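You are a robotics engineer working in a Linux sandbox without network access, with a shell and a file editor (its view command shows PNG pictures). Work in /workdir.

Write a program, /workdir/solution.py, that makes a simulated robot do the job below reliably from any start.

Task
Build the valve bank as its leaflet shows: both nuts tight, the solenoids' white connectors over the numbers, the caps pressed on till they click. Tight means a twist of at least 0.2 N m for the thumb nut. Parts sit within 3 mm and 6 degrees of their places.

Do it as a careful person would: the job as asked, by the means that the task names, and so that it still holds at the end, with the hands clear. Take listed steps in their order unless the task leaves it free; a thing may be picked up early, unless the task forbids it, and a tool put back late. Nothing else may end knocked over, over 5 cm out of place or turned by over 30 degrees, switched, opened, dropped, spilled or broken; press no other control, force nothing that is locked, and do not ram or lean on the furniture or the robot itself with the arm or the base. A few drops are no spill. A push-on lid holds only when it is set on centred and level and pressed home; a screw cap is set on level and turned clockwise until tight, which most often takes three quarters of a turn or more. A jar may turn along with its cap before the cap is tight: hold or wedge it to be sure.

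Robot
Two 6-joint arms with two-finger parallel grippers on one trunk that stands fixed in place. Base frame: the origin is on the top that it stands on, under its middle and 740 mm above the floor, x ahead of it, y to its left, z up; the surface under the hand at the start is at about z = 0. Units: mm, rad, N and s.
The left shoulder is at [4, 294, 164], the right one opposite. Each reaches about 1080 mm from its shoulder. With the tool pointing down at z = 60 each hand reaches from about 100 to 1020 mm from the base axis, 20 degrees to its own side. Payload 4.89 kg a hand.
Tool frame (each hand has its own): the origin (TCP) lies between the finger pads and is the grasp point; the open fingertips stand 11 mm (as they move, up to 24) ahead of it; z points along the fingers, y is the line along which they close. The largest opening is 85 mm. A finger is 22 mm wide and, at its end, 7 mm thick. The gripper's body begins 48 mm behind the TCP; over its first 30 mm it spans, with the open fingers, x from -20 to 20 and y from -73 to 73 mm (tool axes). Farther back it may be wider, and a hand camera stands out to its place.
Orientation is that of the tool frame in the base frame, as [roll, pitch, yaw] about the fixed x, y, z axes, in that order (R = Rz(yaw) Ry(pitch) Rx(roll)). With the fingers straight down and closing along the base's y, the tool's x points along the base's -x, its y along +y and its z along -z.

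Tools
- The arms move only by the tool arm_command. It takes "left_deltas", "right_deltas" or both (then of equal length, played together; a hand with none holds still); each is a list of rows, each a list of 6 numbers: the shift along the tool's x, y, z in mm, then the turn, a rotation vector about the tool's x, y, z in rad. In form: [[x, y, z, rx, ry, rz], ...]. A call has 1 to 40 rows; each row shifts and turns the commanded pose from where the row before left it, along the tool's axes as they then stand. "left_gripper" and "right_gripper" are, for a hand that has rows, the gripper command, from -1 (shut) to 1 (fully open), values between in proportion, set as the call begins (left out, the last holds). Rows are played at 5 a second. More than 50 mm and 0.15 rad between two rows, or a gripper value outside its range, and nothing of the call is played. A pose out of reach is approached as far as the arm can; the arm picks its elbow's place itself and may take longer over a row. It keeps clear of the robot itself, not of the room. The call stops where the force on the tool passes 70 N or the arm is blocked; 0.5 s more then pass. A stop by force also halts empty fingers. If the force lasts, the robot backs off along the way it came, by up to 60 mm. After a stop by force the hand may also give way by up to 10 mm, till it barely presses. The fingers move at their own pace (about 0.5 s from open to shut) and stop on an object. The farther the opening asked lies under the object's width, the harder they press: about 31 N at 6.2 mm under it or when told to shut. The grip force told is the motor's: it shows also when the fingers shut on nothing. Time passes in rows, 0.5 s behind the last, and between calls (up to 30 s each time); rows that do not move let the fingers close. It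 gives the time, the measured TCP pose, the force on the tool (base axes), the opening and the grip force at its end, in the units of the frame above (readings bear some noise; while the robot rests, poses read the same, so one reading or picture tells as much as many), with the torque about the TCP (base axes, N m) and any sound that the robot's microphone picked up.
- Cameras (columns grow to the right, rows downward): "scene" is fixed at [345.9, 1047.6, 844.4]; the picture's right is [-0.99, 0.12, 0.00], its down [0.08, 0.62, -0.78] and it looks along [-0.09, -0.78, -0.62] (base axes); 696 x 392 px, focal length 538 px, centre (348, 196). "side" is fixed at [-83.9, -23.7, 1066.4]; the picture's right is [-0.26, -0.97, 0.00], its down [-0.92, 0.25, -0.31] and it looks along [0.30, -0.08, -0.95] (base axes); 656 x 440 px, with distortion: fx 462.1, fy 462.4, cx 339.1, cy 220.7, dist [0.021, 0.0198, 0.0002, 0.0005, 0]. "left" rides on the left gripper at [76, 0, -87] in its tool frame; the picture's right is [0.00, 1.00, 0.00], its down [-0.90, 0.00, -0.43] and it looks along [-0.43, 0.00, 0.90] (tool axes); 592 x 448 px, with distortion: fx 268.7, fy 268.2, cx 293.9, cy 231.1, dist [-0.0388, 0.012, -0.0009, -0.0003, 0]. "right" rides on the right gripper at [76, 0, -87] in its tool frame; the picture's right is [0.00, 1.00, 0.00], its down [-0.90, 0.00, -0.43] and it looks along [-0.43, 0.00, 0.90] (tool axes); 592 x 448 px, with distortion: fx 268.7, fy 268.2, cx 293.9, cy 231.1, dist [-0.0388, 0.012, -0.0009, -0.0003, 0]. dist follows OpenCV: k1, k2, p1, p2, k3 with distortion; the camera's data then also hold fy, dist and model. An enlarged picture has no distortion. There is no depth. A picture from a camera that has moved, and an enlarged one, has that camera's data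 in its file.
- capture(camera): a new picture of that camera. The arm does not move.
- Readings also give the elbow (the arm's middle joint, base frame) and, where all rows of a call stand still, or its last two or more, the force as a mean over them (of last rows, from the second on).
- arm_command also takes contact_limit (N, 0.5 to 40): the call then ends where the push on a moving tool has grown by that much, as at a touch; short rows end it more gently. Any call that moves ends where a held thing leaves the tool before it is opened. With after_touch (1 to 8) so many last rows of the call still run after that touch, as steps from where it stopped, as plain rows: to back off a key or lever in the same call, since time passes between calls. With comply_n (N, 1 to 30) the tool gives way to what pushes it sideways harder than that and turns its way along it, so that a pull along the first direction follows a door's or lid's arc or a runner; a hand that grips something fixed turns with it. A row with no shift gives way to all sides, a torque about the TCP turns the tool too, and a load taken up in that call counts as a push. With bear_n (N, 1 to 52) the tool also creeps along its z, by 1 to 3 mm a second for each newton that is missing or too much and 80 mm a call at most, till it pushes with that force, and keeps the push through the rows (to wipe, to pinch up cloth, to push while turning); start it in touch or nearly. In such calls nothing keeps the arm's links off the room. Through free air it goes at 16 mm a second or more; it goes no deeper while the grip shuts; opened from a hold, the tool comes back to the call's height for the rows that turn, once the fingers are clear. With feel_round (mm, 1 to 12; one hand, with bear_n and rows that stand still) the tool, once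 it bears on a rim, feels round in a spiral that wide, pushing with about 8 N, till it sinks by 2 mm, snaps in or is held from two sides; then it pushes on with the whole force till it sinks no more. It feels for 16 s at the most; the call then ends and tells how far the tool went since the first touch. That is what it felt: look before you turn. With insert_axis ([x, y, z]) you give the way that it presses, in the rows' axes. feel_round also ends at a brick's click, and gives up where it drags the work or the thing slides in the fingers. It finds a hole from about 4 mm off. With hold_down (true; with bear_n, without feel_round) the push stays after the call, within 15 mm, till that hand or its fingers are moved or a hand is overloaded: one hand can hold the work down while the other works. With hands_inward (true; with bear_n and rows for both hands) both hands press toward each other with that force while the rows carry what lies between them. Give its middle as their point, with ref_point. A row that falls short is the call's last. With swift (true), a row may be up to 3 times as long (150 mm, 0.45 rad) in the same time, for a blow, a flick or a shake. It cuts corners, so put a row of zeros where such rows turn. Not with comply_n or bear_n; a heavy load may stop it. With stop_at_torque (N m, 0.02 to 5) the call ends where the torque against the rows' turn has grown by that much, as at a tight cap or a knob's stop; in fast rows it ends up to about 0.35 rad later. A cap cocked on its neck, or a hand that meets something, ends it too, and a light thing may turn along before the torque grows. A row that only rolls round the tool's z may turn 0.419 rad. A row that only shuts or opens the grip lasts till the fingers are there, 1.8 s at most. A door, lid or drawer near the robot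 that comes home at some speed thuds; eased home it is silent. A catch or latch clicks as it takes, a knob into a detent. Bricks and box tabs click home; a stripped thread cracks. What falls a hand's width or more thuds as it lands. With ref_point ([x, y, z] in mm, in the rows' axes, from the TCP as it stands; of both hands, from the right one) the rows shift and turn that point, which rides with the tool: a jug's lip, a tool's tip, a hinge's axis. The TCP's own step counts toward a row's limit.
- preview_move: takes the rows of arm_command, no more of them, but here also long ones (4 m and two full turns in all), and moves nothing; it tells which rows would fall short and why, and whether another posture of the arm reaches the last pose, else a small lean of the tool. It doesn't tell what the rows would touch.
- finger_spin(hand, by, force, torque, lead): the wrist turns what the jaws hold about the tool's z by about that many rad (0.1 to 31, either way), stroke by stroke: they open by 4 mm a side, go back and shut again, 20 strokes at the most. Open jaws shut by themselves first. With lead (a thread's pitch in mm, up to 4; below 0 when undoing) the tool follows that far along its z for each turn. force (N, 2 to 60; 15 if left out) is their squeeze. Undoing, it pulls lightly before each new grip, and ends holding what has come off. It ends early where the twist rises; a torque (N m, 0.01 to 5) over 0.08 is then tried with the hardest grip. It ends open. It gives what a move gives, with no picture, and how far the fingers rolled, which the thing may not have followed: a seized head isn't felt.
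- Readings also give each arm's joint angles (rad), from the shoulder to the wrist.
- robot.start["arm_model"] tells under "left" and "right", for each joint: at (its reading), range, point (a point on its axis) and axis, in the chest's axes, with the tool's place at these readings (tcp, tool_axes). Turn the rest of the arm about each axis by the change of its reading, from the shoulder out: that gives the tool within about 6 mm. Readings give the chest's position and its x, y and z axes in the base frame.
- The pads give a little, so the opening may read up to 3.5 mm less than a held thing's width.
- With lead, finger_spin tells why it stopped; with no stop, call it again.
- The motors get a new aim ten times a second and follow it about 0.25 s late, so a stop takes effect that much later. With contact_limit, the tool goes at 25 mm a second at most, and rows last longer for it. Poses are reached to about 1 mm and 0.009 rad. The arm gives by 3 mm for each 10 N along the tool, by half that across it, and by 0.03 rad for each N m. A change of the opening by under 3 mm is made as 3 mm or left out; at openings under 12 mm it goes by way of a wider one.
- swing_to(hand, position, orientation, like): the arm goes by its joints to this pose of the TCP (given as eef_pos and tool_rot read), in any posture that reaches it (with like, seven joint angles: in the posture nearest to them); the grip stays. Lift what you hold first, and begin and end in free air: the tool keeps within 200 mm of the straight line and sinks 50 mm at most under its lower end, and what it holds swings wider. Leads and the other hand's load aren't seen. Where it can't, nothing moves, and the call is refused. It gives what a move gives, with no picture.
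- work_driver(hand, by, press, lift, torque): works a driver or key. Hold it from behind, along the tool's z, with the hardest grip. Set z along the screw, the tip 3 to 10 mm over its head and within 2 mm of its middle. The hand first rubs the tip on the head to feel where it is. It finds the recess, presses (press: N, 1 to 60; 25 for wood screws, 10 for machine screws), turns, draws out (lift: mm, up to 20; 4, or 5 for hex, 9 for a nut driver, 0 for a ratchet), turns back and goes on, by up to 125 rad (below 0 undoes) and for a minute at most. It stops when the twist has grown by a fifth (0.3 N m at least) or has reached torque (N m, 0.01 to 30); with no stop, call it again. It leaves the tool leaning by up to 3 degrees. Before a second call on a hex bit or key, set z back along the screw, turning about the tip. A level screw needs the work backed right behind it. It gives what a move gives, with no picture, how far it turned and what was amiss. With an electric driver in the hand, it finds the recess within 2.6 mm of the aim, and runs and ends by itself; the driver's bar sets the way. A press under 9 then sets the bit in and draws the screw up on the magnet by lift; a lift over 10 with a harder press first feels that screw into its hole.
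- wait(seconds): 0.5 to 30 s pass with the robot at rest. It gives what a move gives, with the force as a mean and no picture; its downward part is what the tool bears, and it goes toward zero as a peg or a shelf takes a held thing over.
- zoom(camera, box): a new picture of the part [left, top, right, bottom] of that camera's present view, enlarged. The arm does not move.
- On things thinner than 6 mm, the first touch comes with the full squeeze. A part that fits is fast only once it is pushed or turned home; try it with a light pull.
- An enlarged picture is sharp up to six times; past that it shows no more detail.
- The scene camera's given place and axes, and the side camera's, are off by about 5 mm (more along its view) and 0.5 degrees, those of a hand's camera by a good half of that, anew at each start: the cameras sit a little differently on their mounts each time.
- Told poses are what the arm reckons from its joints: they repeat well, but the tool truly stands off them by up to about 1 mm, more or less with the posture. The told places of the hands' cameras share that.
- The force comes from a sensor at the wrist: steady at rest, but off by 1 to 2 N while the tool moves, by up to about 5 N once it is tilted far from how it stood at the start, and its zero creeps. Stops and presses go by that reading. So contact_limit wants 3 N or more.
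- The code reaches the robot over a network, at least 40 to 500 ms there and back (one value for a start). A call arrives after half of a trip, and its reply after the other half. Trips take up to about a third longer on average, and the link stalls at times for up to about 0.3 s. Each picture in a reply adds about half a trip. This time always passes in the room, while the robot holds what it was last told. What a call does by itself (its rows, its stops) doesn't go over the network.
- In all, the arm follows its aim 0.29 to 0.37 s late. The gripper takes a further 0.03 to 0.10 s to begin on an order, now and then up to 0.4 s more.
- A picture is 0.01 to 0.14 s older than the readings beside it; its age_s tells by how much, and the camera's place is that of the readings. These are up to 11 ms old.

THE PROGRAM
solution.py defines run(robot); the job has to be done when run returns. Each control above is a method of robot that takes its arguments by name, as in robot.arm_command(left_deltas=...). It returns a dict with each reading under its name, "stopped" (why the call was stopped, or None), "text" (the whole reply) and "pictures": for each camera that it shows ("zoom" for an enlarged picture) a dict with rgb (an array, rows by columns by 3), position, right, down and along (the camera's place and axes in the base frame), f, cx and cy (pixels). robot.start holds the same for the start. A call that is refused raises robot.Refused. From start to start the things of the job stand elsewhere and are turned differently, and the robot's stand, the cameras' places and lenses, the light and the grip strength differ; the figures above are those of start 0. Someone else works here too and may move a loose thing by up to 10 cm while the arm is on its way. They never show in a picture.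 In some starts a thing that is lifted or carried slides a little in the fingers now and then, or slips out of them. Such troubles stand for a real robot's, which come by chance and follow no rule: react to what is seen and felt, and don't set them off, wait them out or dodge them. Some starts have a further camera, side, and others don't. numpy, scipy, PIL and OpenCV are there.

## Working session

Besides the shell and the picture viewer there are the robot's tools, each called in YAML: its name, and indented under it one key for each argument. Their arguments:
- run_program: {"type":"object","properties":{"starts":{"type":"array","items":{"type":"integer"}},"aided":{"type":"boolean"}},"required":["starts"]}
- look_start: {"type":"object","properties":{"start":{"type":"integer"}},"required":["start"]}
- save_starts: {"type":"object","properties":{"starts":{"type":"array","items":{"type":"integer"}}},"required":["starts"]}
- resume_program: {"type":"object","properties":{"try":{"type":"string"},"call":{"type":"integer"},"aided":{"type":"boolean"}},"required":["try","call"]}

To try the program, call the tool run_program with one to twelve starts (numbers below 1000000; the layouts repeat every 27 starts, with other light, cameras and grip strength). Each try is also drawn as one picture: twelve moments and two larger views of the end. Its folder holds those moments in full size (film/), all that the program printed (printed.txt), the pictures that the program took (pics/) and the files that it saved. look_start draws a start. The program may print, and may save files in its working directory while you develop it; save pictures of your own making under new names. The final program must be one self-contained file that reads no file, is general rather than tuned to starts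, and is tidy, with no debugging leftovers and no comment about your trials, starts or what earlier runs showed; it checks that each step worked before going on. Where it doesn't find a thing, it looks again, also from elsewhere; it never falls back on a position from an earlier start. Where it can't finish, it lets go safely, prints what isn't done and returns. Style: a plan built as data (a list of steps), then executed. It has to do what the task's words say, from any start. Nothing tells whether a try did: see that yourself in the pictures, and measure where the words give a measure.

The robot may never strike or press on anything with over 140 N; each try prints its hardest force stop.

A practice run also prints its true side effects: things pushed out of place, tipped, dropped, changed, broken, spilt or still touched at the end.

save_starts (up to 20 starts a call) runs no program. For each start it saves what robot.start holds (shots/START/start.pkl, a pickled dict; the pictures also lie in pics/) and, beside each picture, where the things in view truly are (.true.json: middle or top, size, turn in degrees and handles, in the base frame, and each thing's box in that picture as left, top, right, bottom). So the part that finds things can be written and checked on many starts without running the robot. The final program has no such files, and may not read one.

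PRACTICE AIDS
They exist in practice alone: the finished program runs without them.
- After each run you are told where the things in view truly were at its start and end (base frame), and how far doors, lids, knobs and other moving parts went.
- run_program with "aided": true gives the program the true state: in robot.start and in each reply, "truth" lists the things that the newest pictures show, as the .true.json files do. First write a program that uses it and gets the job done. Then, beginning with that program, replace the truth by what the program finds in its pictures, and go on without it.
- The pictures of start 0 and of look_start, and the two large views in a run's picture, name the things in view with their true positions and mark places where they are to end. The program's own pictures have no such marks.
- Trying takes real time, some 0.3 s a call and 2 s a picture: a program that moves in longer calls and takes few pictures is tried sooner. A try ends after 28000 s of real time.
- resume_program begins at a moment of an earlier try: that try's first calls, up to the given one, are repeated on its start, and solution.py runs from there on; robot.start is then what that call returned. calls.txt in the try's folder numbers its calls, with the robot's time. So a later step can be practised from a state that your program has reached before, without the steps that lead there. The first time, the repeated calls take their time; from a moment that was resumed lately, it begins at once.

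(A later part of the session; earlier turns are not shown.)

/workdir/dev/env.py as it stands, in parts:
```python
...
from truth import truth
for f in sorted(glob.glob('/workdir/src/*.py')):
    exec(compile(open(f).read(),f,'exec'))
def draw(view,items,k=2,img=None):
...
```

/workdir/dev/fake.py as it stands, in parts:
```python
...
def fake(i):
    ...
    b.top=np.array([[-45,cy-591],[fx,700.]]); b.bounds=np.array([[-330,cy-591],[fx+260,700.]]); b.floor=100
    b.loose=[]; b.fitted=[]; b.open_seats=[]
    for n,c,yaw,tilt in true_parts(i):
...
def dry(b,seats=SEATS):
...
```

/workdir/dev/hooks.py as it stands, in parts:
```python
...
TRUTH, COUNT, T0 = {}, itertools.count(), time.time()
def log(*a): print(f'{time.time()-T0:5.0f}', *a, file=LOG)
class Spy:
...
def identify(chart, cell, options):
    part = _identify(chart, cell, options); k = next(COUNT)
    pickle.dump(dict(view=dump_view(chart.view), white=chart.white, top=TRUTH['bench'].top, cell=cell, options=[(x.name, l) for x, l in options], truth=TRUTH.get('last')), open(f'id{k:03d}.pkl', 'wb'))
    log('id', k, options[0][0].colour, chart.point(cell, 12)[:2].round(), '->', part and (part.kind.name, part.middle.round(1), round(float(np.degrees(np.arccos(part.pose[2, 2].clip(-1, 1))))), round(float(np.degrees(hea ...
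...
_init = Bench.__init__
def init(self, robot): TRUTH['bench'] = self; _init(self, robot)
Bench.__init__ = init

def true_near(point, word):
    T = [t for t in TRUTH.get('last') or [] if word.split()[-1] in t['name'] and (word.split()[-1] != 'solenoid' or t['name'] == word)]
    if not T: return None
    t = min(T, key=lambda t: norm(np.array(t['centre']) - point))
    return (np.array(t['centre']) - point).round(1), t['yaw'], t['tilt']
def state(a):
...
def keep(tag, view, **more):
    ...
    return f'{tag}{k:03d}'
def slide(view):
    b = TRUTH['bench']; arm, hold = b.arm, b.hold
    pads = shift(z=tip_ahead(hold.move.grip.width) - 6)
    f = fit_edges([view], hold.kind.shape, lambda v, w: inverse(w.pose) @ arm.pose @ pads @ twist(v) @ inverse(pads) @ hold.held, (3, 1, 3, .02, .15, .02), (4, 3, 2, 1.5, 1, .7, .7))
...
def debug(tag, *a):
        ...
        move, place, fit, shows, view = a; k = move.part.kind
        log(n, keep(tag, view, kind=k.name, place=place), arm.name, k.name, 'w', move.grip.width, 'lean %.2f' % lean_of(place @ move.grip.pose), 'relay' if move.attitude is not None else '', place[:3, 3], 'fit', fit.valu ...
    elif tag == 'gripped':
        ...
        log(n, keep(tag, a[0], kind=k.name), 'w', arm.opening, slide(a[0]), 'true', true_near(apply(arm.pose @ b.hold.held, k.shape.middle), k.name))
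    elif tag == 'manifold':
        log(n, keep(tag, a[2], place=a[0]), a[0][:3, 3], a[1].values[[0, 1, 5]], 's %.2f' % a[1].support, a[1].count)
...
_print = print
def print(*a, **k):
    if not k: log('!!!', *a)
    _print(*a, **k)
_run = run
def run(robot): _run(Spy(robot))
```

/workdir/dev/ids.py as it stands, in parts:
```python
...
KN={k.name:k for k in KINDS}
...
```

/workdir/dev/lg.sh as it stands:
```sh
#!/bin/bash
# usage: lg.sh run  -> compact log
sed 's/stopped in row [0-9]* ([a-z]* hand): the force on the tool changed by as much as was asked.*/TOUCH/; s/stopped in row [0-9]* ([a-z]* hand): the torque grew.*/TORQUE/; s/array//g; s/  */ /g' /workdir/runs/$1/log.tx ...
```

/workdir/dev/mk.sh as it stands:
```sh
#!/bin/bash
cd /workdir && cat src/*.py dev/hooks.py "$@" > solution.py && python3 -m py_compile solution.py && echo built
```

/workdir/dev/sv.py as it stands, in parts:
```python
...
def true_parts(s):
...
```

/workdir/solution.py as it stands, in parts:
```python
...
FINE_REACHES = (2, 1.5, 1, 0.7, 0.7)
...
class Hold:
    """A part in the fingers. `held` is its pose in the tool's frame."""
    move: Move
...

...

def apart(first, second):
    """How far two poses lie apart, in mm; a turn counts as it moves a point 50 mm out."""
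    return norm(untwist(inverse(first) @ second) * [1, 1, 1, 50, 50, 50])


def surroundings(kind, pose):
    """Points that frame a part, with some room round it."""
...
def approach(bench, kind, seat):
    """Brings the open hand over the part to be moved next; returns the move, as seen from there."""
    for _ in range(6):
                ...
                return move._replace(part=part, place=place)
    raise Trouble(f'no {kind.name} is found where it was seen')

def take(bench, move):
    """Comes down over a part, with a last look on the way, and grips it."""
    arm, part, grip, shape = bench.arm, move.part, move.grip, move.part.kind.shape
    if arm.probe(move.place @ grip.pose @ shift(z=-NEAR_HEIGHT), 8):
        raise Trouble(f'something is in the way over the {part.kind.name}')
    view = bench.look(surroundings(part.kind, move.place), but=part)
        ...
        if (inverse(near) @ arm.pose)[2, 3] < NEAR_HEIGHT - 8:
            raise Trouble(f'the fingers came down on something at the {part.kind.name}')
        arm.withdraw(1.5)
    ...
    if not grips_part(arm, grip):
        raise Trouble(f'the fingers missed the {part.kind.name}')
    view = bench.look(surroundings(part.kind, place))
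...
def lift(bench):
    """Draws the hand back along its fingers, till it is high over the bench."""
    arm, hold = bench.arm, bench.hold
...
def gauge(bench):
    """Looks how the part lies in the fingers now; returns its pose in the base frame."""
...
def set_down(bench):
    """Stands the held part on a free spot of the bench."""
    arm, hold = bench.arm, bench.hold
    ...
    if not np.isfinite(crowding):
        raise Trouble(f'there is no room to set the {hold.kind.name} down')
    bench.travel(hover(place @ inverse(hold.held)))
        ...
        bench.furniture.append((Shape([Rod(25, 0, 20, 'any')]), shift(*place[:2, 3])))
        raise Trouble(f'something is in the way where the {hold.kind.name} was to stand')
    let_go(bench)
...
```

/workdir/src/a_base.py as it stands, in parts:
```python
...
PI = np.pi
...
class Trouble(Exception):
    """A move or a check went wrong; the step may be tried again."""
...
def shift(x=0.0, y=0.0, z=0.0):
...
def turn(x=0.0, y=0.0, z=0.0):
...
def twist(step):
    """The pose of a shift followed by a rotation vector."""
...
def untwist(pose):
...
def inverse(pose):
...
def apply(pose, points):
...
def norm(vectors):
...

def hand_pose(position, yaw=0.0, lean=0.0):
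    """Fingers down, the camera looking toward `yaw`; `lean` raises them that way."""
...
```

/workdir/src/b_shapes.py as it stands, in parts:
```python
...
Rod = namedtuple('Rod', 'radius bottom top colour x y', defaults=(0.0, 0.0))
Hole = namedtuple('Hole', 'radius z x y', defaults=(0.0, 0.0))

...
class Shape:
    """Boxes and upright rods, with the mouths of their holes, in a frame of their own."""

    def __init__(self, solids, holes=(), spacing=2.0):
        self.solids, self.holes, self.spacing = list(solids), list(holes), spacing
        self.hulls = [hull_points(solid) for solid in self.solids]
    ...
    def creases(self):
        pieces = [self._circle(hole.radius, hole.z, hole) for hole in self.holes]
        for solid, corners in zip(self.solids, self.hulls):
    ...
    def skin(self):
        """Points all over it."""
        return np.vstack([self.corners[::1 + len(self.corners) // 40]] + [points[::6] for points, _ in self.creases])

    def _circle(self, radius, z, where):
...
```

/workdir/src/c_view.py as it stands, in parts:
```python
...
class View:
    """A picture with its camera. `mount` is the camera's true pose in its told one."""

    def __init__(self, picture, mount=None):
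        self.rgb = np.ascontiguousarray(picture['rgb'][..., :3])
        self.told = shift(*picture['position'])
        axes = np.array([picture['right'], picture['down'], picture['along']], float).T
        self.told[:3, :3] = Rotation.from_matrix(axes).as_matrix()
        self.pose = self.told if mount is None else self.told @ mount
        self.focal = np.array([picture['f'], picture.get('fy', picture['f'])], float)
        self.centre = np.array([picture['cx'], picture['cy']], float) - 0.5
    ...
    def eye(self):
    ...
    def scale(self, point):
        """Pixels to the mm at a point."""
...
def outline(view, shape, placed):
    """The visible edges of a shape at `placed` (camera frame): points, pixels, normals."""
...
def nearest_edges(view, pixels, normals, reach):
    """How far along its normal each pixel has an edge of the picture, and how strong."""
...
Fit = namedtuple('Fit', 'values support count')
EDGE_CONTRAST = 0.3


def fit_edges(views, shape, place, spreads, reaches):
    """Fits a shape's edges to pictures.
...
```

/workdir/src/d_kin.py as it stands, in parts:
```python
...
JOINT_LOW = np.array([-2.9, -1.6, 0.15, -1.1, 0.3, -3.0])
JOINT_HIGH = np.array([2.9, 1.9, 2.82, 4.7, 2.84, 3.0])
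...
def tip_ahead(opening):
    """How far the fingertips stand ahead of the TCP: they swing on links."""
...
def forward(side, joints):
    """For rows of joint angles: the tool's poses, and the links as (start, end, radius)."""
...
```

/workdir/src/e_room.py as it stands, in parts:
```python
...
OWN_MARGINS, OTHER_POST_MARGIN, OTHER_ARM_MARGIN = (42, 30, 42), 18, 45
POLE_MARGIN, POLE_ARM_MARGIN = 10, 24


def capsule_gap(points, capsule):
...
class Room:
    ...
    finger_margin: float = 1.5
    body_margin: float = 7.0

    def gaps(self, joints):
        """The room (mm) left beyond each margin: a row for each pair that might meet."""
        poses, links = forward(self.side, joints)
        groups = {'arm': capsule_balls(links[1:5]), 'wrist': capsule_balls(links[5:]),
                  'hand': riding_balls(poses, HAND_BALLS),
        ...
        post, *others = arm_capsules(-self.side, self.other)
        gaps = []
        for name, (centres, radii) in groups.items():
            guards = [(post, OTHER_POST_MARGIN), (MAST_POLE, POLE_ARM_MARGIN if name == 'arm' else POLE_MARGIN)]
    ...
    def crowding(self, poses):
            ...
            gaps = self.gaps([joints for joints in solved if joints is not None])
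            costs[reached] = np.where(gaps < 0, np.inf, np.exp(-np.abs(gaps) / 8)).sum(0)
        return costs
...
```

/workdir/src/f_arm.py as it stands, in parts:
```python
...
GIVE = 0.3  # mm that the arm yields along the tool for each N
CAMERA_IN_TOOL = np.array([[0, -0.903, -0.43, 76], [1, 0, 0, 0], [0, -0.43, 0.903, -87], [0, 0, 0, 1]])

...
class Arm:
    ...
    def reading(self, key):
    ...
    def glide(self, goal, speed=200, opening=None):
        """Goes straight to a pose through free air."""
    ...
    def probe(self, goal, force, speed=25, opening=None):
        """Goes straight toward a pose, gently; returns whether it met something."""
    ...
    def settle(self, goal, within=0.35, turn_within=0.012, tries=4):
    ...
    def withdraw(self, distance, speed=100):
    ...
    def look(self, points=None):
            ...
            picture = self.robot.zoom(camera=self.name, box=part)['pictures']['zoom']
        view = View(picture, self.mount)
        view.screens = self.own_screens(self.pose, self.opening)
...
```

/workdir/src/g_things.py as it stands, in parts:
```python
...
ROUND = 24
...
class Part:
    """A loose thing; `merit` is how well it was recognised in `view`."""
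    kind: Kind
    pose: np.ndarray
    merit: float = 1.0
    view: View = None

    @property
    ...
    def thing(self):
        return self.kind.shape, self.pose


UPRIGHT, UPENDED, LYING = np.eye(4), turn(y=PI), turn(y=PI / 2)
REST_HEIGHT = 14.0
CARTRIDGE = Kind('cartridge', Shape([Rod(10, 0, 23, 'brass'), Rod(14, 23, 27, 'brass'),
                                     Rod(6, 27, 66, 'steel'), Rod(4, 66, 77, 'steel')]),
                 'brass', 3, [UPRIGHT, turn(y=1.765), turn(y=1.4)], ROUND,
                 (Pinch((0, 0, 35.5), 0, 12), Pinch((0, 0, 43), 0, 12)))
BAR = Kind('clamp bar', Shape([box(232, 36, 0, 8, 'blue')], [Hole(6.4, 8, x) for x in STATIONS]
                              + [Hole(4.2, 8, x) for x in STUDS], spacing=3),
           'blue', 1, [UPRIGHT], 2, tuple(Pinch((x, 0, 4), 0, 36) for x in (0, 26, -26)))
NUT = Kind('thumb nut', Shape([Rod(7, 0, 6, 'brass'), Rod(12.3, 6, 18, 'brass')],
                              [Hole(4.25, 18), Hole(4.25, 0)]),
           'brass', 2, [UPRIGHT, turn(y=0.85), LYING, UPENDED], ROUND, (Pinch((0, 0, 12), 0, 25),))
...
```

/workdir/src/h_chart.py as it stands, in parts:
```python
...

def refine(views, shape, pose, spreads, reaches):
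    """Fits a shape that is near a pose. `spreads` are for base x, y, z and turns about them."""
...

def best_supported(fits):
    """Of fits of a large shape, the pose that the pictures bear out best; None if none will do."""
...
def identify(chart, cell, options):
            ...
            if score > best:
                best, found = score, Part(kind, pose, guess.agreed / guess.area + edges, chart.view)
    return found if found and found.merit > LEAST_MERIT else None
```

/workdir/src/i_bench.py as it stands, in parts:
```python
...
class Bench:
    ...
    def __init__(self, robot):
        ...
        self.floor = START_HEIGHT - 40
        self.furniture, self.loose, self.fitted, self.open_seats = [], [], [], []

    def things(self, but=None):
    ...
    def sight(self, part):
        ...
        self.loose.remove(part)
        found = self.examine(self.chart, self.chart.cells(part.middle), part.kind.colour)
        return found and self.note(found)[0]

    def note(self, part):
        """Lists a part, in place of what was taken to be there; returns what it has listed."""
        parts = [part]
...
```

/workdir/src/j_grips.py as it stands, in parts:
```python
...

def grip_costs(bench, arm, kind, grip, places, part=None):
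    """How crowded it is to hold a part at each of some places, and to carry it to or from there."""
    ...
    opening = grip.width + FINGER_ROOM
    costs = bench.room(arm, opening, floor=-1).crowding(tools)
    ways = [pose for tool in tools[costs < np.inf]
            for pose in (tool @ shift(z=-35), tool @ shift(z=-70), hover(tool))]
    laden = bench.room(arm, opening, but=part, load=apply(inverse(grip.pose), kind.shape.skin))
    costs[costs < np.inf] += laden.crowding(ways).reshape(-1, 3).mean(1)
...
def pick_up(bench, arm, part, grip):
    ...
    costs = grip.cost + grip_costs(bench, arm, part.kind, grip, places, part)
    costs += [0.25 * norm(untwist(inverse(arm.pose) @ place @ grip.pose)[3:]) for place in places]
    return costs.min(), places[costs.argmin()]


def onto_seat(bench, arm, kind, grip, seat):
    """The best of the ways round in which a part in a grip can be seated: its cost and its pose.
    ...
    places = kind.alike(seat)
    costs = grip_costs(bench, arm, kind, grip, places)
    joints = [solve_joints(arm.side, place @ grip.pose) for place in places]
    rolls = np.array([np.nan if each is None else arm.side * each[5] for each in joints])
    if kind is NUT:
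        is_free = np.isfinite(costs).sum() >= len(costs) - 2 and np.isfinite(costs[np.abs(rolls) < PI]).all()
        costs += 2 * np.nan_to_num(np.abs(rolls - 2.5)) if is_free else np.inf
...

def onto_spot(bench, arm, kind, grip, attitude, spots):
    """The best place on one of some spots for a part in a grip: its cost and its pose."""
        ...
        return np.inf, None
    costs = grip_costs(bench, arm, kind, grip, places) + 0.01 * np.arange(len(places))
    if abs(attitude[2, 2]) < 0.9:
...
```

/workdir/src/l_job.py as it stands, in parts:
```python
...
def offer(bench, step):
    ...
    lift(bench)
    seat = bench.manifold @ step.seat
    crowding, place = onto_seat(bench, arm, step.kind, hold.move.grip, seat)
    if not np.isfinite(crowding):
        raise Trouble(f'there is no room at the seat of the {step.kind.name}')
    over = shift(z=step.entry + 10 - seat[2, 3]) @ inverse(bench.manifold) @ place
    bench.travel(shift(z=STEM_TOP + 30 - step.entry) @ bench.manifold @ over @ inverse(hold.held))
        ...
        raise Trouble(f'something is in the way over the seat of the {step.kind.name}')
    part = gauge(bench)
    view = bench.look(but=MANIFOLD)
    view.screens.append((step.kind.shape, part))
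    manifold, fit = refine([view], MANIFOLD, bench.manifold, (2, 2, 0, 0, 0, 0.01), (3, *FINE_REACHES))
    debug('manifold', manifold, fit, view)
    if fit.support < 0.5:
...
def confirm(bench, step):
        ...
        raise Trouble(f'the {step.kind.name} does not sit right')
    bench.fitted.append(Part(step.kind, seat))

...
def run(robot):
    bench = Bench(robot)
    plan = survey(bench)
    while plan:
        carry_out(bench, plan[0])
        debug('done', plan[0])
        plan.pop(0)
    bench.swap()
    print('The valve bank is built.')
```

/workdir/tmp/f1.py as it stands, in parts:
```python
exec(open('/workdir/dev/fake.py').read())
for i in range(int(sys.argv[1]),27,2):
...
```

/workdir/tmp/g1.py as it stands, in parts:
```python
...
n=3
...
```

```bash
cd /workdir && export OMP_NUM_THREADS=1; python3 - <<'EOF'
def sub(p,a,b,n=1):
    s=open(p).read(); assert s.count(a)>=1,(p,a); open(p,'w').write(s.replace(a,b) if n==0 else s.replace(a,b,n))
g='/workdir/src/g_things.py'
sub(g,"""                                     Rod(6, 27, 66, 'steel'), Rod(4, 66, 77, 'steel')]),""",
"""                                     Rod(6, 27, 66.5, 'steel'), Rod(4, 66.5, 75.7, 'steel')],
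                                    [Circle(10, 5.4), Circle(2.6, 77)]),""")
sub(g,"""Shape([Rod(7, 0, 6, 'brass'), Rod(12.3, 6, 18, 'brass')],
                              [Hole(4.25, 18), Hole(4.25, 0)])""","""Shape([Rod(7, 0, 6.4, 'brass'), Rod(12.4, 6.4, 17, 'brass'), Rod(11.7, 17, 18, 'brass')],
                              [Hole(4.25, 18), Hole(4.25, 0)])""")
import glob
for f in glob.glob('/workdir/src/*.py'):
    s=open(f).read(); open(f,'w').write(s.replace('Hole(','Circle(').replace("Hole = namedtuple('Hole'","Circle = namedtuple('Circle'"))
b='/workdir/src/b_shapes.py'
sub(b,'''"""Boxes and upright rods, with the mouths of their holes, in a frame of their own."""

    def __init__(self, solids, holes=(), spacing=2.0):
        self.solids, self.holes, self.spacing = list(solids), list(holes), spacing''','''"""Boxes and upright rods in a frame of their own. Circles are further edges, as of holes."""

    def __init__(self, solids, circles=(), spacing=2.0):
        self.solids, self.circles, self.spacing = list(solids), list(circles), spacing''')
sub(b,"[self._circle(hole.radius, hole.z, hole) for hole in self.holes]","[self._circle(circle.radius, circle.z, circle) for circle in self.circles]")
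sub(b,'''        """Points all over it."""
        return np.vstack([self.corners[::1 + len(self.corners) // 40]] + [points[::6] for points, _ in self.creases])''','''        """Points all over its outside."""
        edges = [points[::6] for points, _ in self.creases[len(self.circles):]]
        return np.vstack([self.corners[::1 + len(self.corners) // 40], *edges])''')
EOF
cat > tmp/g6.py <<'EOF'
__name__='x'; exec(open('/workdir/tmp/g5.py').read())
for kind in ('cartridge','thumb nut','red solenoid','clamp bar'):
    k=KN[kind]; out={'near':[],'grip':[]}
    for f,d,v in cases(kind):
        tag=os.path.basename(f)[:4]; sp=.05*(k.spins<24)
        P,fit=refine([v],k.shape,d['place'],(2,2,0,0,0,sp),(3,2,1.5,1,.7,.7))
        r=[]
        for dz in (0,6,-6):
            ray=apply(P,k.shape.middle)-v.eye; Q=shift(*(ray/ray[2]*dz))@P
            Q,f2=refine([v],k.shape,Q,(3,3,6,0,0,sp),(2,1.5,1,.7,.7,.5,.5)); r.append(Q[2,3]-P[2,3])
        c=apply(P,k.shape.middle); t=min(d['truth'],key=lambda t:norm(t['centre']-c))
        out[tag].append([fit.support,*r,*(t['centre']-c)[:2]])
    for tag,o in out.items():
        o=np.array(o); print(kind,tag,len(o),'mean',o.mean(0),'sd',o.std(0),'min s %.2f'%o[:,0].min())
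EOF
python3 tmp/g6.py
```

```text
cartridge near 13 mean [ 0.87  0.81  0.84  0.77 -0.49 -0.35] sd [0.03 0.3  0.29 0.3  0.58 0.72] min s 0.80
cartridge grip 13 mean [ 0.76  0.62  3.01 -3.92 -0.64 -0.68] sd [0.08 0.28 1.98 1.33 1.02 1.  ] min s 0.56
thumb nut near 9 mean [ 0.87  0.97  1.09  0.84 -0.02 -0.26] sd [0.05 0.49 0.47 0.49 0.56 0.18] min s 0.80
thumb nut grip 9 mean [ 0.89  0.71  0.79  0.62 -0.19 -0.15] sd [0.03 0.22 0.24 0.22 0.36 0.31] min s 0.85
red solenoid near 12 mean [ 0.97 -0.88 -0.86 -0.91 -0.42 -0.21] sd [0.03 0.4  0.39 0.4  0.42 0.3 ] min s 0.90
red solenoid grip 12 mean [ 0.89 -0.78 -0.75 -0.8  -0.37  0.09] sd [0.06 0.16 0.16 0.16 0.22 0.35] min s 0.78
clamp bar near 4 mean [ 0.95  0.52  0.53  0.51 -0.38 -0.3 ] sd [0.02 0.27 0.28 0.27 0.3  0.61] min s 0.91
clamp bar grip 4 mean [ 0.86  0.91  0.93  0.89 -0.72 -0.85] sd [0.04 0.12 0.12 0.11 0.36 0.69] min s 0.81
```

```bash
cd /workdir && export OMP_NUM_THREADS=1; cat > tmp/g6.py <<'EOF'
__name__='x'; exec(open('/workdir/tmp/g5.py').read())
k=KN['cartridge']; ims=[]
for f,d,v in cases('cartridge'):
    tag=os.path.basename(f)[:4]
    if tag=='near': N,fit=refine([v],k.shape,d['place'],(2,2,0,0,0,0),(3,2,1.5,1,.7,.7)); continue
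    H=inverse(d['tool'])@N; H0=H.copy(); H0[1,3]=0; o=[]
    for st in (H,H0):
      for re_ in ((3,2,1.5,1,.7,.7),(1.5,1,.7,.7)):
        P,fit=refine([v],k.shape,d['tool']@st,(2,2,0,0,0,0),re_); o+=[(inverse(d['tool'])@P)[:2,3],round(fit.support,2)]
    print(f[-22:-4],H[:2,3],*o)
    ims.append(draw(v,[(k.shape,P)],1)[:,200:400])
cv2.imwrite('/workdir/tmp/b.png',np.hstack(ims[:9])[...,::-1])
EOF
python3 tmp/g6.py
```

```text
_start0/gripped015 [0.41 1.33] [-0.05 -0.21] 0.77 [-0.09  1.51] 0.5 [-0.06 -0.21] 0.77 [-0.06 -0.21] 0.77
_start0/gripped021 [-0.07  0.2 ] [-0.96  0.06] 0.85 [-0.96  0.07] 0.83 [-0.96  0.06] 0.85 [-0.96  0.06] 0.85
_start0/gripped027 [-0.74 -0.99] [-1.11 -0.34] 0.79 [-1.11 -0.35] 0.81 [-1.1  -0.34] 0.78 [-1.1  -0.33] 0.79
_start3/gripped015 [-1.12 -0.26] [-1.53 -0.2 ] 0.73 [-1.2  -0.24] 0.68 [-1.51 -0.21] 0.76 [-1.23 -0.22] 0.69
_start3/gripped021 [-0.75 -0.57] [-1.81 -0.7 ] 0.6 [-1.46 -0.65] 0.68 [-1.81 -0.7 ] 0.6 [-1.23 -0.39] 0.66
_start3/gripped027 [-0.34 -0.54] [-0.97 -0.52] 0.8 [-0.93 -0.49] 0.77 [-0.97 -0.52] 0.8 [-0.9  -0.33] 0.74
_start5/gripped015 [-0.26  0.  ] [-1.42 -0.62] 0.56 [-0.9  -0.71] 0.66 [-1.41 -0.62] 0.56 [-0.91 -0.72] 0.67
_start5/gripped021 [0.54 0.3 ] [-0.64 -0.85] 0.75 [-0.22 -0.46] 0.61 [-0.65 -0.85] 0.75 [-0.19 -0.51] 0.64
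_start5/gripped046 [ 6.34 -0.59] [ 5.09 -0.45] 0.81 [ 5.01 -0.72] 0.76 [ 5.09 -0.45] 0.8 [ 5.09 -0.45] 0.81
_start5/gripped050 [-0.17 -0.56] [-0.52 -0.61] 0.79 [-0.52 -0.61] 0.79 [-0.52 -0.61] 0.79 [-0.52 -0.61] 0.82
_start8/gripped015 [-0.33 -0.63] [-0.82 -0.52] 0.85 [-0.82 -0.52] 0.85 [-0.82 -0.52] 0.85 [-0.82 -0.52] 0.85
_start8/gripped027 [5.34 0.53] [ 4.84 -0.54] 0.79 [ 4.85 -0.45] 0.8 [ 4.84 -0.54] 0.79 [ 4.85 -0.53] 0.79
_start8/gripped031 [0.67 0.67] [-0.05 -0.25] 0.85 [-0.04 -0.25] 0.85 [-0.04 -0.26] 0.82 [-0.05 -0.25] 0.84
```

View /workdir/tmp/b.png

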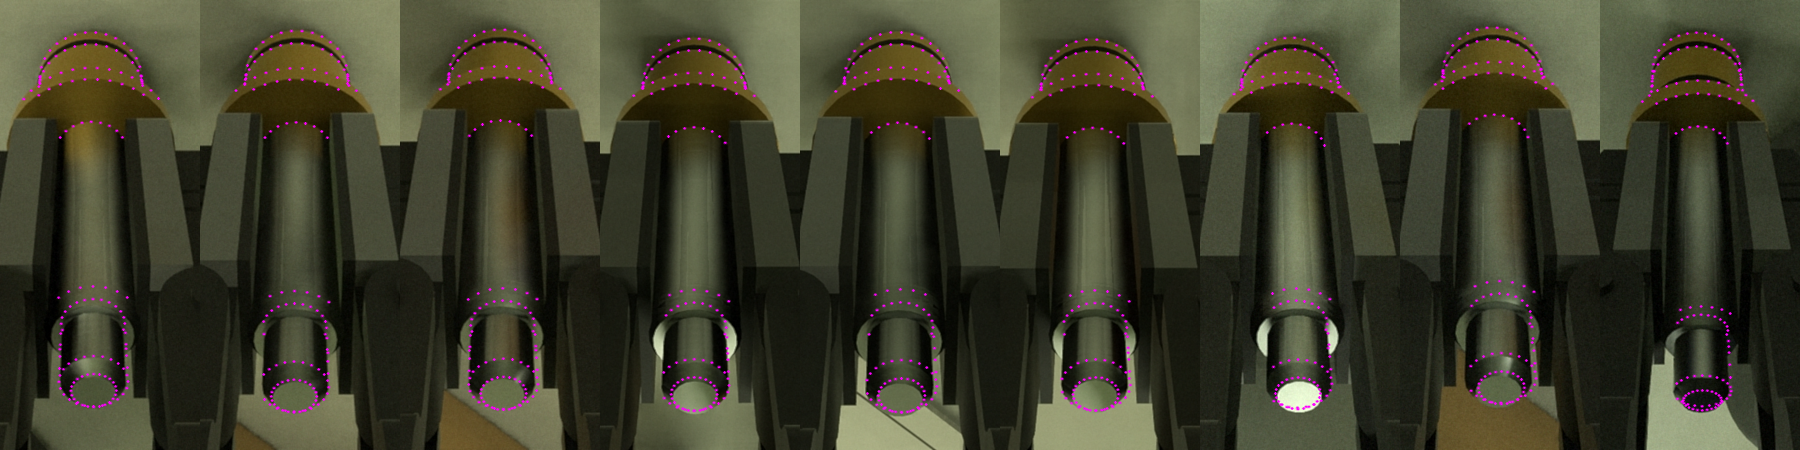

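```bash
cd /workdir && export OMP_NUM_THREADS=1; cat > dev/ed.py <<'EOF'
def sub(p,a,b):
    import glob
    p=glob.glob(f'/workdir/src/{p}_*.py')[0] if len(p)==1 else '/workdir/'+p
    s=open(p).read(); assert s.count(a)==1,(p,s.count(a),a); open(p,'w').write(s.replace(a,b))
EOF
python3 - <<'EOF'
exec(open('/workdir/dev/ed.py').read())
sub('c','''    """A picture with its camera. `mount` is the camera's true pose in its told one."""

    def __init__(self, picture, mount=None):
        self.rgb = np.ascontiguousarray(picture['rgb'][..., :3])
        self.told = shift(*picture['position'])
        axes = np.array([picture['right'], picture['down'], picture['along']], float).T
        self.told[:3, :3] = Rotation.from_matrix(axes).as_matrix()
        self.pose = self.told if mount is None else self.told @ mount
''','''    """A picture with its camera. `mount` is the camera's true pose in its `told` one."""

    def __init__(self, picture, told, mount):
        self.rgb = np.ascontiguousarray(picture['rgb'][..., :3])
        self.told, self.pose = told, told @ mount
''')
sub('f','''CAMERA_IN_TOOL = np.array([[0, -0.903, -0.43, 76], [1, 0, 0, 0], [0, -0.43, 0.903, -87], [0, 0, 0, 1]])''','''CAMERA_IN_TOOL = shift(76, 0, -87) @ turn(y=-0.4445) @ turn(z=PI / 2)''')
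sub('f','view = View(picture, self.mount)','view = View(picture, self.pose @ CAMERA_IN_TOOL, self.mount)')
s=open('/workdir/src/f_arm.py').read(); open('/workdir/src/f_arm.py','w').write(s.replace("'any'","'grey'"))
s=open('/workdir/src/e_room.py').read(); open('/workdir/src/e_room.py','w').write(s.replace("'any'","'grey'"))
sub('e','''        gaps = []
        for name''','''        gaps = list(50 * np.minimum(joints - JOINT_LOW - JOINT_MARGINS, JOINT_HIGH - joints - 0.02).T)
        for name''')
sub('e','''        poses, links = forward(self.side, joints)
        groups''','''        joints = np.asarray(joints)
        poses, links = forward(self.side, joints)
        groups''')
sub('e','''POLE_MARGIN, POLE_ARM_MARGIN = 10, 24
''','''POLE_MARGIN, POLE_ARM_MARGIN = 10, 24
JOINT_MARGINS = np.array([0.02, 0.02, 0.18, 0.02, 0.02, 0.02])
''')
sub('e','''    body_margin: float = 7.0
''','''    body_margin: float = 7.0
    slack: float = 0.0
''')
sub('e','np.where(gaps < 0, np.inf','np.where(gaps < -self.slack, np.inf')
sub('j','''def grip_costs(bench, arm, kind, grip, places, part=None):''','''def grip_costs(bench, arm, kind, grip, places, part=None, slack=0.0):''')
sub('j','''bench.room(arm, opening, floor=-1).crowding(tools)''','''bench.room(arm, opening, floor=-1, slack=slack).crowding(tools)''')
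sub('j','''load=apply(inverse(grip.pose), kind.shape.skin))''','''load=apply(inverse(grip.pose), kind.shape.skin), slack=slack)''')
sub('j','''    costs += [0.25 * norm(untwist(inverse(arm.pose) @ place @ grip.pose)[3:]) for place in places]
''','''    for number, tool in enumerate(place @ grip.pose for place in places):
        costs[number] += 0.25 * norm(untwist(inverse(arm.pose) @ tool)[3:])
        costs[number] += 6 * sum(apart(tool, failed) < 30 for failed in bench.failed_grips)
''')
sub('j','''def onto_seat(bench, arm, kind, grip, seat):''','''def onto_seat(bench, arm, kind, grip, seat, slack=0.0):''')
sub('j','''    costs = grip_costs(bench, arm, kind, grip, places)
    joints''','''    costs = grip_costs(bench, arm, kind, grip, places, slack=slack)
    joints''')
sub('j','''def onto_spot(bench, arm, kind, grip, attitude, spots):''','''def onto_spot(bench, arm, kind, grip, attitude, spots, slack=0.0):''')
sub('j','''grip_costs(bench, arm, kind, grip, places) + 0.01''','''grip_costs(bench, arm, kind, grip, places, slack=slack) + 0.01''')
sub('i','''        self.furniture, self.loose, self.fitted, self.open_seats = [], [], [], []
''','''        self.furniture, self.loose, self.fitted = [], [], []
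        self.open_seats, self.failed_grips = [], []
''')
sub('i','''        found = self.examine(self.chart, self.chart.cells(part.middle), part.kind.colour)
        return found''','''        found = self.examine(self.chart, self.chart.cells(part.middle), part.kind.colour)
        if found is None:
            pose, fit = part.refit(self.look(part.frame), 2)
            found = Part(part.kind, pose, part.merit) if fit.support > 0.7 and fit.count > 30 else None
        return found''')
sub('g','''    """A loose thing; `merit` is how well it was recognised in `view`."""
    kind: Kind
    pose: np.ndarray
    merit: float = 1.0
    view: View = None
''','''    """A loose thing; `merit` is how well it was recognised."""
    kind: Kind
    pose: np.ndarray
    merit: float = 1.0
''')
sub('g','''        return self.kind.shape, self.pose
''','''        return self.kind.shape, self.pose

    @property
    def frame(self):
        """Points that frame it in a picture, with some room round it."""
        return np.vstack([self.corners + 6 * way for way in np.r_[np.eye(3), -np.eye(3)]])

    def refit(self, view, across, up=0.0):
        """Its pose as a close picture shows it, expected within so many mm; and the fit."""
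        spin = 0.06 * (len(self.kind.alike(self.pose)) < ROUND)
        return refine([view], self.kind.shape, self.pose, (across, across, up, 0, 0, spin), FINE_REACHES)
''')
sub('h','guess.agreed / guess.area + edges, chart.view)','guess.agreed / guess.area + edges)')
s=open('/workdir/src/h_chart.py').read()
i=s.index('def refine('); j=s.index('def best_supported')
open('/workdir/src/h_chart.py','w').write(s[:i]+s[j:])
open('/workdir/src/c_view.py','a').write('\n\n'+s[i:j].rstrip()+'\n')
sub('c','EDGE_CONTRAST = 0.3\n','EDGE_CONTRAST = 0.3\nFINE_REACHES = (3, 2, 1.5, 1, 0.7, 0.7)\n')
sub('a','''def hand_pose(''','''def apart(first, second):
    """How far two poses lie apart, in mm; a turn counts as it moves a point 50 mm out."""
    return norm(untwist(inverse(first) @ second) * [1, 1, 1, 50, 50, 50])


def hand_pose(''')
EOF
cat > src/k_handling.py <<'EOF'


# ---------------------------------------------------------------- taking and setting down

NEAR_HEIGHT, TOUCH_FORCE, SLACK = 45.0, 5.0, 2.5


class Hold:
    """A part in the fingers. `held` is its pose in the tool's frame."""

    def __init__(self, arm, move, place):
        self.arm, self.move, self.kind = arm, move, move.part.kind
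        centring = shift(y=-(inverse(arm.pose) @ place @ move.grip.pose)[1, 3])
        self.held = centring @ inverse(arm.pose) @ place
        self.frame = apply(inverse(arm.pose), self.part.frame)
        view = self.look()
        place, fit = self.part.refit(view, 2)
        self.held = inverse(arm.pose) @ place
        self.scale = view.scale(self.part.middle)
        _, pixels, normals = outline(view, self.kind.shape, inverse(view.pose) @ place)
        gaps, strengths = nearest_edges(view, pixels, normals, self.scale)
        crosswise = (np.abs(normals[:, 1]) > 0.7) & (strengths > EDGE_CONTRAST) & (np.abs(gaps) < self.scale)
        self.marks = (pixels + gaps[:, None] * normals)[crosswise], normals[crosswise]
        debug('gripped', self, fit, view)

    @property
    def part(self):
        return Part(self.kind, self.arm.pose @ self.held)

    @property
    def grip(self):
        """The grip as it has turned out."""
        return self.move.grip._replace(pose=inverse(self.held))

    def look(self):
        return self.arm.look(apply(self.arm.pose, self.frame))

    def has_slid(self):
        """Whether the part's edges have left the places where they showed when it was gripped."""
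        view = self.look()
        gaps, strengths = nearest_edges(view, *self.marks, 1.5 * self.scale)
        still = (np.abs(gaps) < 0.5 * self.scale) & (strengths > EDGE_CONTRAST / 2)
        debug('gauge', view, still, gaps / self.scale)
        return still.sum() < 0.5 * len(still)


def grips_part(arm, grip):
    return grip.width - 4 < arm.opening < grip.width + 2.5


def approach(bench, kind, seat):
    """Brings the open hand over the part to be moved next; returns the move, as seen from there."""
    for _ in range(5):
        if bench.lacks(kind):
            bench.search([kind])
        move = choose_move(bench, kind, seat)
        if move.arm is not bench.arm:
            bench.swap()
        bench.failed_grips.append(move.place @ move.grip.pose)
        bench.travel(hover(move.place @ move.grip.pose), move.grip.width + FINGER_ROOM)
        part = bench.sight(move.part)
        if part and part.kind is move.part.kind:
            place = min(part.kind.alike(part.pose), key=lambda pose: apart(pose, move.place))
            costs = grip_costs(bench, bench.arm, part.kind, move.grip, [place], part, SLACK)
            if apart(place, move.place) < 15 and np.isfinite(costs[0]):
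                return move._replace(part=part, place=place)
        debug('replan', part and part.middle, move.part.middle)
    raise Trouble(f'no {kind.name} is found where it was seen')


def take(bench, move):
    """Comes down over a part, with a last look on the way, and grips it."""
    arm, grip, part = bench.arm, move.grip, Part(move.part.kind, move.place)
    if arm.probe(part.pose @ grip.pose @ shift(z=-NEAR_HEIGHT), 8):
        raise Trouble(f'something is in the way over the {part.kind.name}')
    view = bench.look(part.frame, but=move.part)
    place, fit = part.refit(view, 3, 6)
    dz = fit.values[2]
    if abs(fit.values[2]) < 2.5:
        place, fit = part.refit(view, 2)
    debug('near', move, place, fit, dz, view)
    bench.loose.remove(move.part)
    if fit.support < 0.55:
        raise Trouble(f'the {part.kind.name} is no longer where it was seen')
    near = place @ grip.pose @ shift(z=-NEAR_HEIGHT)
    arm.glide(near, 50)
    arm.settle(near, within=0.6)
    if arm.probe(arm.aim @ shift(z=NEAR_HEIGHT), TOUCH_FORCE):
        if (inverse(near) @ arm.pose)[2, 3] < NEAR_HEIGHT - 8:
            raise Trouble(f'the fingers came down on something at the {part.kind.name}')
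        arm.withdraw(1.5)
    arm.grip(0)
    if not grips_part(arm, grip):
        raise Trouble(f'the fingers missed the {part.kind.name}')
    bench.hold = Hold(arm, move, place)
    bench.failed_grips.pop()


def lift(bench):
    """Draws the hand back along its fingers, till it is high over the bench."""
    arm = bench.arm
    tips = apply(arm.pose, [0, 0, tip_ahead(arm.opening)])
    lowest = min(tips[2], bench.hold.part.corners[:, 2].min()) if bench.hold else tips[2]
    clear = STEM_TOP + 40 if norm(tips[:2] - bench.manifold[:2, 3]) < 140 else HOVER_HEIGHT
    if lowest < clear - 5:
        arm.withdraw((clear - lowest) / -arm.pose[2, 2])


def let_go(bench):
    bench.arm.grip(bench.hold.grip.width + FINGER_ROOM)
    bench.hold = None


def set_down(bench):
    """Stands the held part on a free spot of the bench."""
    arm, hold = bench.arm, bench.hold
    attitude = UPRIGHT if hold.move.attitude is None else hold.move.attitude
    spots = bench.free_spots(hold.move.part.middle)
    for slack in (0, SLACK):
        crowding, place = onto_spot(bench, arm, hold.kind, hold.grip, attitude, spots, slack)
        if np.isfinite(crowding):
            break
    else:
        raise Trouble(f'there is no room to set the {hold.kind.name} down')
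    tool = place @ hold.grip.pose
    bench.travel(hover(tool))
    hold.has_slid()
    if not arm.probe(shift(z=10) @ tool, 6):
        arm.probe(shift(z=-8) @ tool, 4, speed=15)
    if arm.pose[2, 3] - tool[2, 3] > 12:
        bench.furniture.append((Shape([Rod(25, 0, 20, 'grey')]), shift(*place[:2, 3])))
        raise Trouble(f'something is in the way where the {hold.kind.name} was to stand')
    let_go(bench)
    bench.note(Part(hold.kind, hold.kind.plain(place)))
    lift(bench)
EOF
python3 - <<'EOF'
exec(open('/workdir/dev/ed.py').read())
sub('l','onto_seat(bench, arm, step.kind, hold.move.grip, seat)','onto_seat(bench, arm, step.kind, hold.grip, seat, SLACK)')
sub('l','''    part = gauge(bench)
''','''    if hold.has_slid():
        raise Trouble(f'the {step.kind.name} has slid in the fingers')
''')
sub('l','view.screens.append((step.kind.shape, part))','view.screens.append(hold.part.thing)')
sub('l','(3, *FINE_REACHES))\n    debug(\'manifold\'','FINE_REACHES)\n    debug(\'manifold\'')
sub('l','''    seat = bench.manifold @ step.seat
    view = bench.look(surroundings(step.kind, seat))
    spin = 0.05 * (step.kind.spins < ROUND)
    pose, fit = refine([view], step.kind.shape, seat, (0.7, 0.7, 3, 0, 0, spin), (3, *FINE_REACHES))
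''','''    part = Part(step.kind, bench.manifold @ step.seat)
    view = bench.look(part.frame)
    pose, fit = part.refit(view, 0.7, 3)
''')
sub('l','bench.fitted.append(Part(step.kind, seat))','bench.fitted.append(part)')
s=open('/workdir/src/l_job.py').read(); open('/workdir/src/l_job.py','w').write(s.replace('hold.move.grip','hold.grip'))
sub('l','''    plan = survey(bench)
    while plan:
        carry_out(bench, plan[0])
        debug('done', plan[0])
        plan.pop(0)
    bench.swap()
    print('The valve bank is built.')''','''    plan = survey(bench)
    try:
        while plan:
            carry_out(bench, plan[0])
            debug('done', plan[0])
            plan.pop(0)
        bench.swap()
        print('The valve bank is built.')
    except Trouble as trouble:
        print(trouble, len(plan))''')
h='dev/hooks.py'
s=open('/workdir/'+h).read()
i=s.index('def slide(view)'); j=s.index("    elif tag == 'manifold'")
s=s[:i]+'''def slide(view, hold):
    arm = hold.arm; pads = shift(z=tip_ahead(hold.grip.width) - 6)
    f = fit_edges([view], hold.kind.shape, lambda v, w: inverse(w.pose) @ arm.pose @ pads @ twist([v[0], 0, v[1], 0, v[2], 0]) @ inverse(pads) @ hold.held, (3, 3, .15), (2, 1.5, 1, .7, .7))
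    return f"slide {f.values[:2].round(1)} {np.degrees(f.values[2]):.1f} s {f.support:.2f}"
def debug(tag, *a):
    b = TRUTH['bench']; arm = b.arm; n = f"[{TRUTH['n']}]"
    if time.time() - T0 > TRUTH.get('cap', 3300): raise SystemExit('dev time cap')
    if tag == 'near':
        move, place, fit, dz, view = a; k = move.part.kind
        log(n, keep(tag, view, kind=k.name, place=place), arm.name, k.name, 'w', move.grip.width, 'lean %.2f' % lean_of(place @ move.grip.pose), 'relay' if move.attitude is not None else '', place[:3, 3].round(1), 'fit', fit.values[[0, 1]].round(1), 's %.2f dz %.1f' % (fit.support, dz), true_near(apply(place, k.shape.middle), k.name))
    elif tag == 'gripped':
        hold, fit, view = a; k = hold.kind
        log(n, keep(tag, view, kind=k.name, place=hold.part.pose, marks=hold.marks), 'w', arm.opening, 'g', arm.reading('grip_force'), 'fit', fit.values[[0, 1]].round(1), 's %.2f' % fit.support, 'off', untwist(hold.held @ hold.move.grip.pose)[:3].round(1), slide(view, hold), true_near(hold.part.middle, k.name))
    elif tag == 'gauge':
        k = b.hold.kind
        log(n, keep(tag, a[0], kind=k.name), 'w', arm.opening, 'still %.2f of %d med %.2f' % (a[1].mean(), len(a[1]), np.median(np.abs(a[2]))), slide(a[0], b.hold), true_near(b.hold.part.middle, k.name))
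'''+s[j:]
s=s.replace("(np.array(t['centre']) - point).round(1), t['yaw'], t['tilt']","f\"true {(np.array(t['centre']) - point).round(1)} {t['yaw']} {t['tilt']}\"").replace(", 'true', true_near",", true_near")
s=s.replace("top=TRUTH['bench'].top,","top=TRUTH['bench'].top, tool=TRUTH['bench'].arm.pose,")
s=s.replace("def run(robot): _run(Spy(robot))","""def run(robot):
    try: _run(Spy(robot))
    except SystemExit: _print('dev time cap')""")
s=s.replace("""    if not k: log('!!!', *a)
    _print(*a, **k)""","""    if k: return _print(*a, **k)
    log('!!!', *a)
    if 'built' in str(a[0]): _print(*a)""")
s=s.replace("_init(self, robot)\n","_init(self, robot)\n_cal = Bench.calibrate\ndef cal(self, *a):\n    r = _cal(self, *a); log('cal', self.arm.name, self.manifold[:2, 3], untwist(self.arm.mount) * [1, 1, 1, 1e3, 1e3, 1e3]); return r\nBench.calibrate = cal\n",1) if 'def cal(' not in s else s
open('/workdir/'+h,'w').write(s)
sub('dev/fake.py','b.open_seats=[]','b.open_seats=[]; b.failed_grips=[]')
EOF
grep -n "def init" -A8 dev/hooks.py | head -12; cat tmp/f1.py; sed -i 's/Hole(/Circle(/g' dev/*.py; dev/mk.sh; cat > tmp/f5.py <<'EOF'
exec(open('/workdir/dev/fake.py').read())
import time
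for i in map(int,sys.argv[1:]):
    b=fake(i); out=dry(b); print(i,' '.join(o if o[0]!='[' else o[:22]+']' for o in out),flush=True)
EOF
(python3 tmp/f5.py 0 1 2 3 4 5 6 7 8 9 10 11 12 13 > tmp/o1.txt &  python3 tmp/f5.py 14 15 16 17 18 19 20 21 22 23 24 25 26 > tmp/o2.txt; wait); cat tmp/o1.txt tmp/o2.txt | grep -c FAIL;  cat tmp/o1.txt tmp/o2.txt | awk '{n=gsub(/\[/,"["); s=gsub(/\|/,"|"); printf "%s:%d/%d%s ", $1,n,s,($0~/FAIL/?"F":"")}'
```

```text
29:def init(self, robot): TRUTH['bench'] = self; _init(self, robot)
30-_cal = Bench.calibrate
31-def cal(self, *a):
32-    r = _cal(self, *a); log('cal', self.arm.name, self.manifold[:2, 3], untwist(self.arm.mount) * [1, 1, 1, 1e3, 1e3, 1e3]); return r
33-Bench.calibrate = cal
34-Bench.__init__ = init
35-
36-def true_near(point, word):
37-    T = [t for t in TRUTH.get('last') or [] if word.split()[-1] in t['name'] and (word.split()[-1] != 'solenoid' or t['name'] == word)]
exec(open('/workdir/dev/fake.py').read())
for i in range(int(sys.argv[1]),27,2):
    t=time.time(); o=dry(fake(i)); print(i,' '.join(o),round(time.time()-t),flush=True)
built
1
0:2/3 1:0/1 2:2/1 3:1/2 4:0/1 5:8/0 6:6/2 7:2/1 8:3/1 9:1/4 10:2/1 11:2/1 12:1/1 13:3/3 14:1/1 15:1/1 16:1/4 17:3/3 18:1/1 19:2/3 20:1/1 21:4/2 22:1/1F 23:4/2 24:2/2 25:3/1 26:0/1 
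```

```bash
cd /workdir && export OMP_NUM_THREADS=1; grep -E '^(5|6|22|21|23) ' tmp/o1.txt tmp/o2.txt | cut -c1-600; python3 - <<'EOF'
exec(open('/workdir/dev/fake.py').read())
for i in (22,5): print(i,[(n[:3],c[:2].round().tolist(),y) for n,c,y,t in true_parts(i)],fake(i).manifold[:2,3])
EOF
```

```text
tmp/o1.txt:5 car2 car3 [car 4 w12 lean 0.17>0] car2 cla5 [thu 4 w25 lean 0.35>0] [thu 2 w25 lean 0.00>0] [thu 2 w25 lean 0.00>0] [thu 2 w25 lean 0.00>0] [thu 2 w25 lean 0.00>0] thu3 [red 6 w30 lean 0.52>0] red3 [bla 4 w30 lean 0.35>0] bla5* gre4* cap4 cap4 cap4
tmp/o1.txt:6 car2 car2 car2 cla5 [thu 4 w25 lean 0.35>0] thu3 [thu 3 w25 lean 0.17>0] [thu 3 w25 lean 0.17>0] [thu 3 w25 lean 0.17>0] [thu 3 w25 lean 0.17>0] [thu 3 w25 lean 0.17>0] red4 | bla7 gre3 cap3 cap6 | cap6
tmp/o2.txt:21 car2 car2 [car 12 w12 lean 0.72>] car3 cla4 thu3 [thu 6 w25 lean 0.52>0] | thu6 | red8 bla4 gre5* cap3 [cap 5 w19 lean 0.35>0] cap4 [cap 4 w19 lean 0.17>0] cap3
tmp/o2.txt:22 car2 car2 car3 cla5 | thu6 FAIL thumb nut red4* bla3 gre3 cap3 cap3 [cap 4 w19 lean 0.35>0] cap3
tmp/o2.txt:23 car2 car2 [car 2 w12 lean 0.17>0] car2 cla4 thu4 [thu 3 w25 lean 0.35>0] | thu6 | [red 8 w46 lean 0.35>0] red3 bla4 gre5* cap3 cap5 [cap 5 w19 lean 0.35>0] cap3
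22 [('car', [71.0, 166.0], -72.0), ('car', [407.0, 291.0], 7.0), ('car', [342.0, 118.0], -42.0), ('cla', [240.0, 219.0], -90.0), ('red', [393.0, -272.0], 3.0), ('bla', [362.0, -162.0], -86.0), ('gre', [375.0, -370.0], -111.0), ('thu', [246.0, -430.0], -100.0), ('cap', [431.0, -331.0], 138.0), ('cap', [370.0, 10.0], -122.0), ('cap', [199.0, -262.0], 129.0), ('rac', [327.0, 247.0], -90.0)] [254. -53.]
5 [('car', [359.0, 173.0], -118.0), ('car', [68.0, -41.0], -97.0), ('car', [293.0, -24.0], -10.0), ('cla', [163.0, 234.0], -96.0), ('red', [181.0, -387.0], 111.0), ('bla', [239.0, -505.0], 41.0), ('gre', [321.0, -206.0], -32.0), ('thu', [277.0, -413.0], 133.0), ('thu', [220.0, -333.0], -93.0), ('cap', [347.0, -494.0], 168.0), ('cap', [350.0, -52.0], -27.0), ('cap', [351.0, -355.0], -101.0)] [ 204. -103.]
```

```bash
cd /workdir && export OMP_NUM_THREADS=1; python3 - <<'EOF'
exec(open('/workdir/dev/ed.py').read())
sub('j','np.abs(rolls) < PI]','np.abs(rolls) < 2.95]')
EOF
(python3 tmp/f5.py 5 13 > tmp/o1.txt &  python3 tmp/f5.py 6 17 > tmp/o2.txt; wait); cat tmp/o1.txt tmp/o2.txt | cut -c1-300; dev/mk.sh
```

```text
5 car2 car3 [car 4 w12 lean 0.17>0] car2 cla5 | thu5 thu3 [red 3 w30 lean 0.35>0] red3 [bla 5 w46 lean 0.35>0] bla4 gre3* cap3 cap4 | cap7
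13 car2 | car7 [car 2 w12 lean 0.17>0] car2 cla8 thu2 [thu 2 w25 lean 0.17>0] thu3 red3 bla4* gre4 cap3 cap4 [cap 4 w19 lean 0.35>0] cap3
6 car2 car2 car2 cla5 [thu 4 w25 lean 0.35>0] thu3 [thu 3 w25 lean 0.17>0] thu4 red4 | bla7 gre4* cap3 cap6 | cap6
17 car2 car2 car3 cla5 thu3 [thu 3 w25 lean 0.35>0] thu3 red4 [bla 5 w30 lean 0.52>0] bla4 gre5 cap3 | cap6 [cap 3 w19 lean 0.17>0] cap3
built
```

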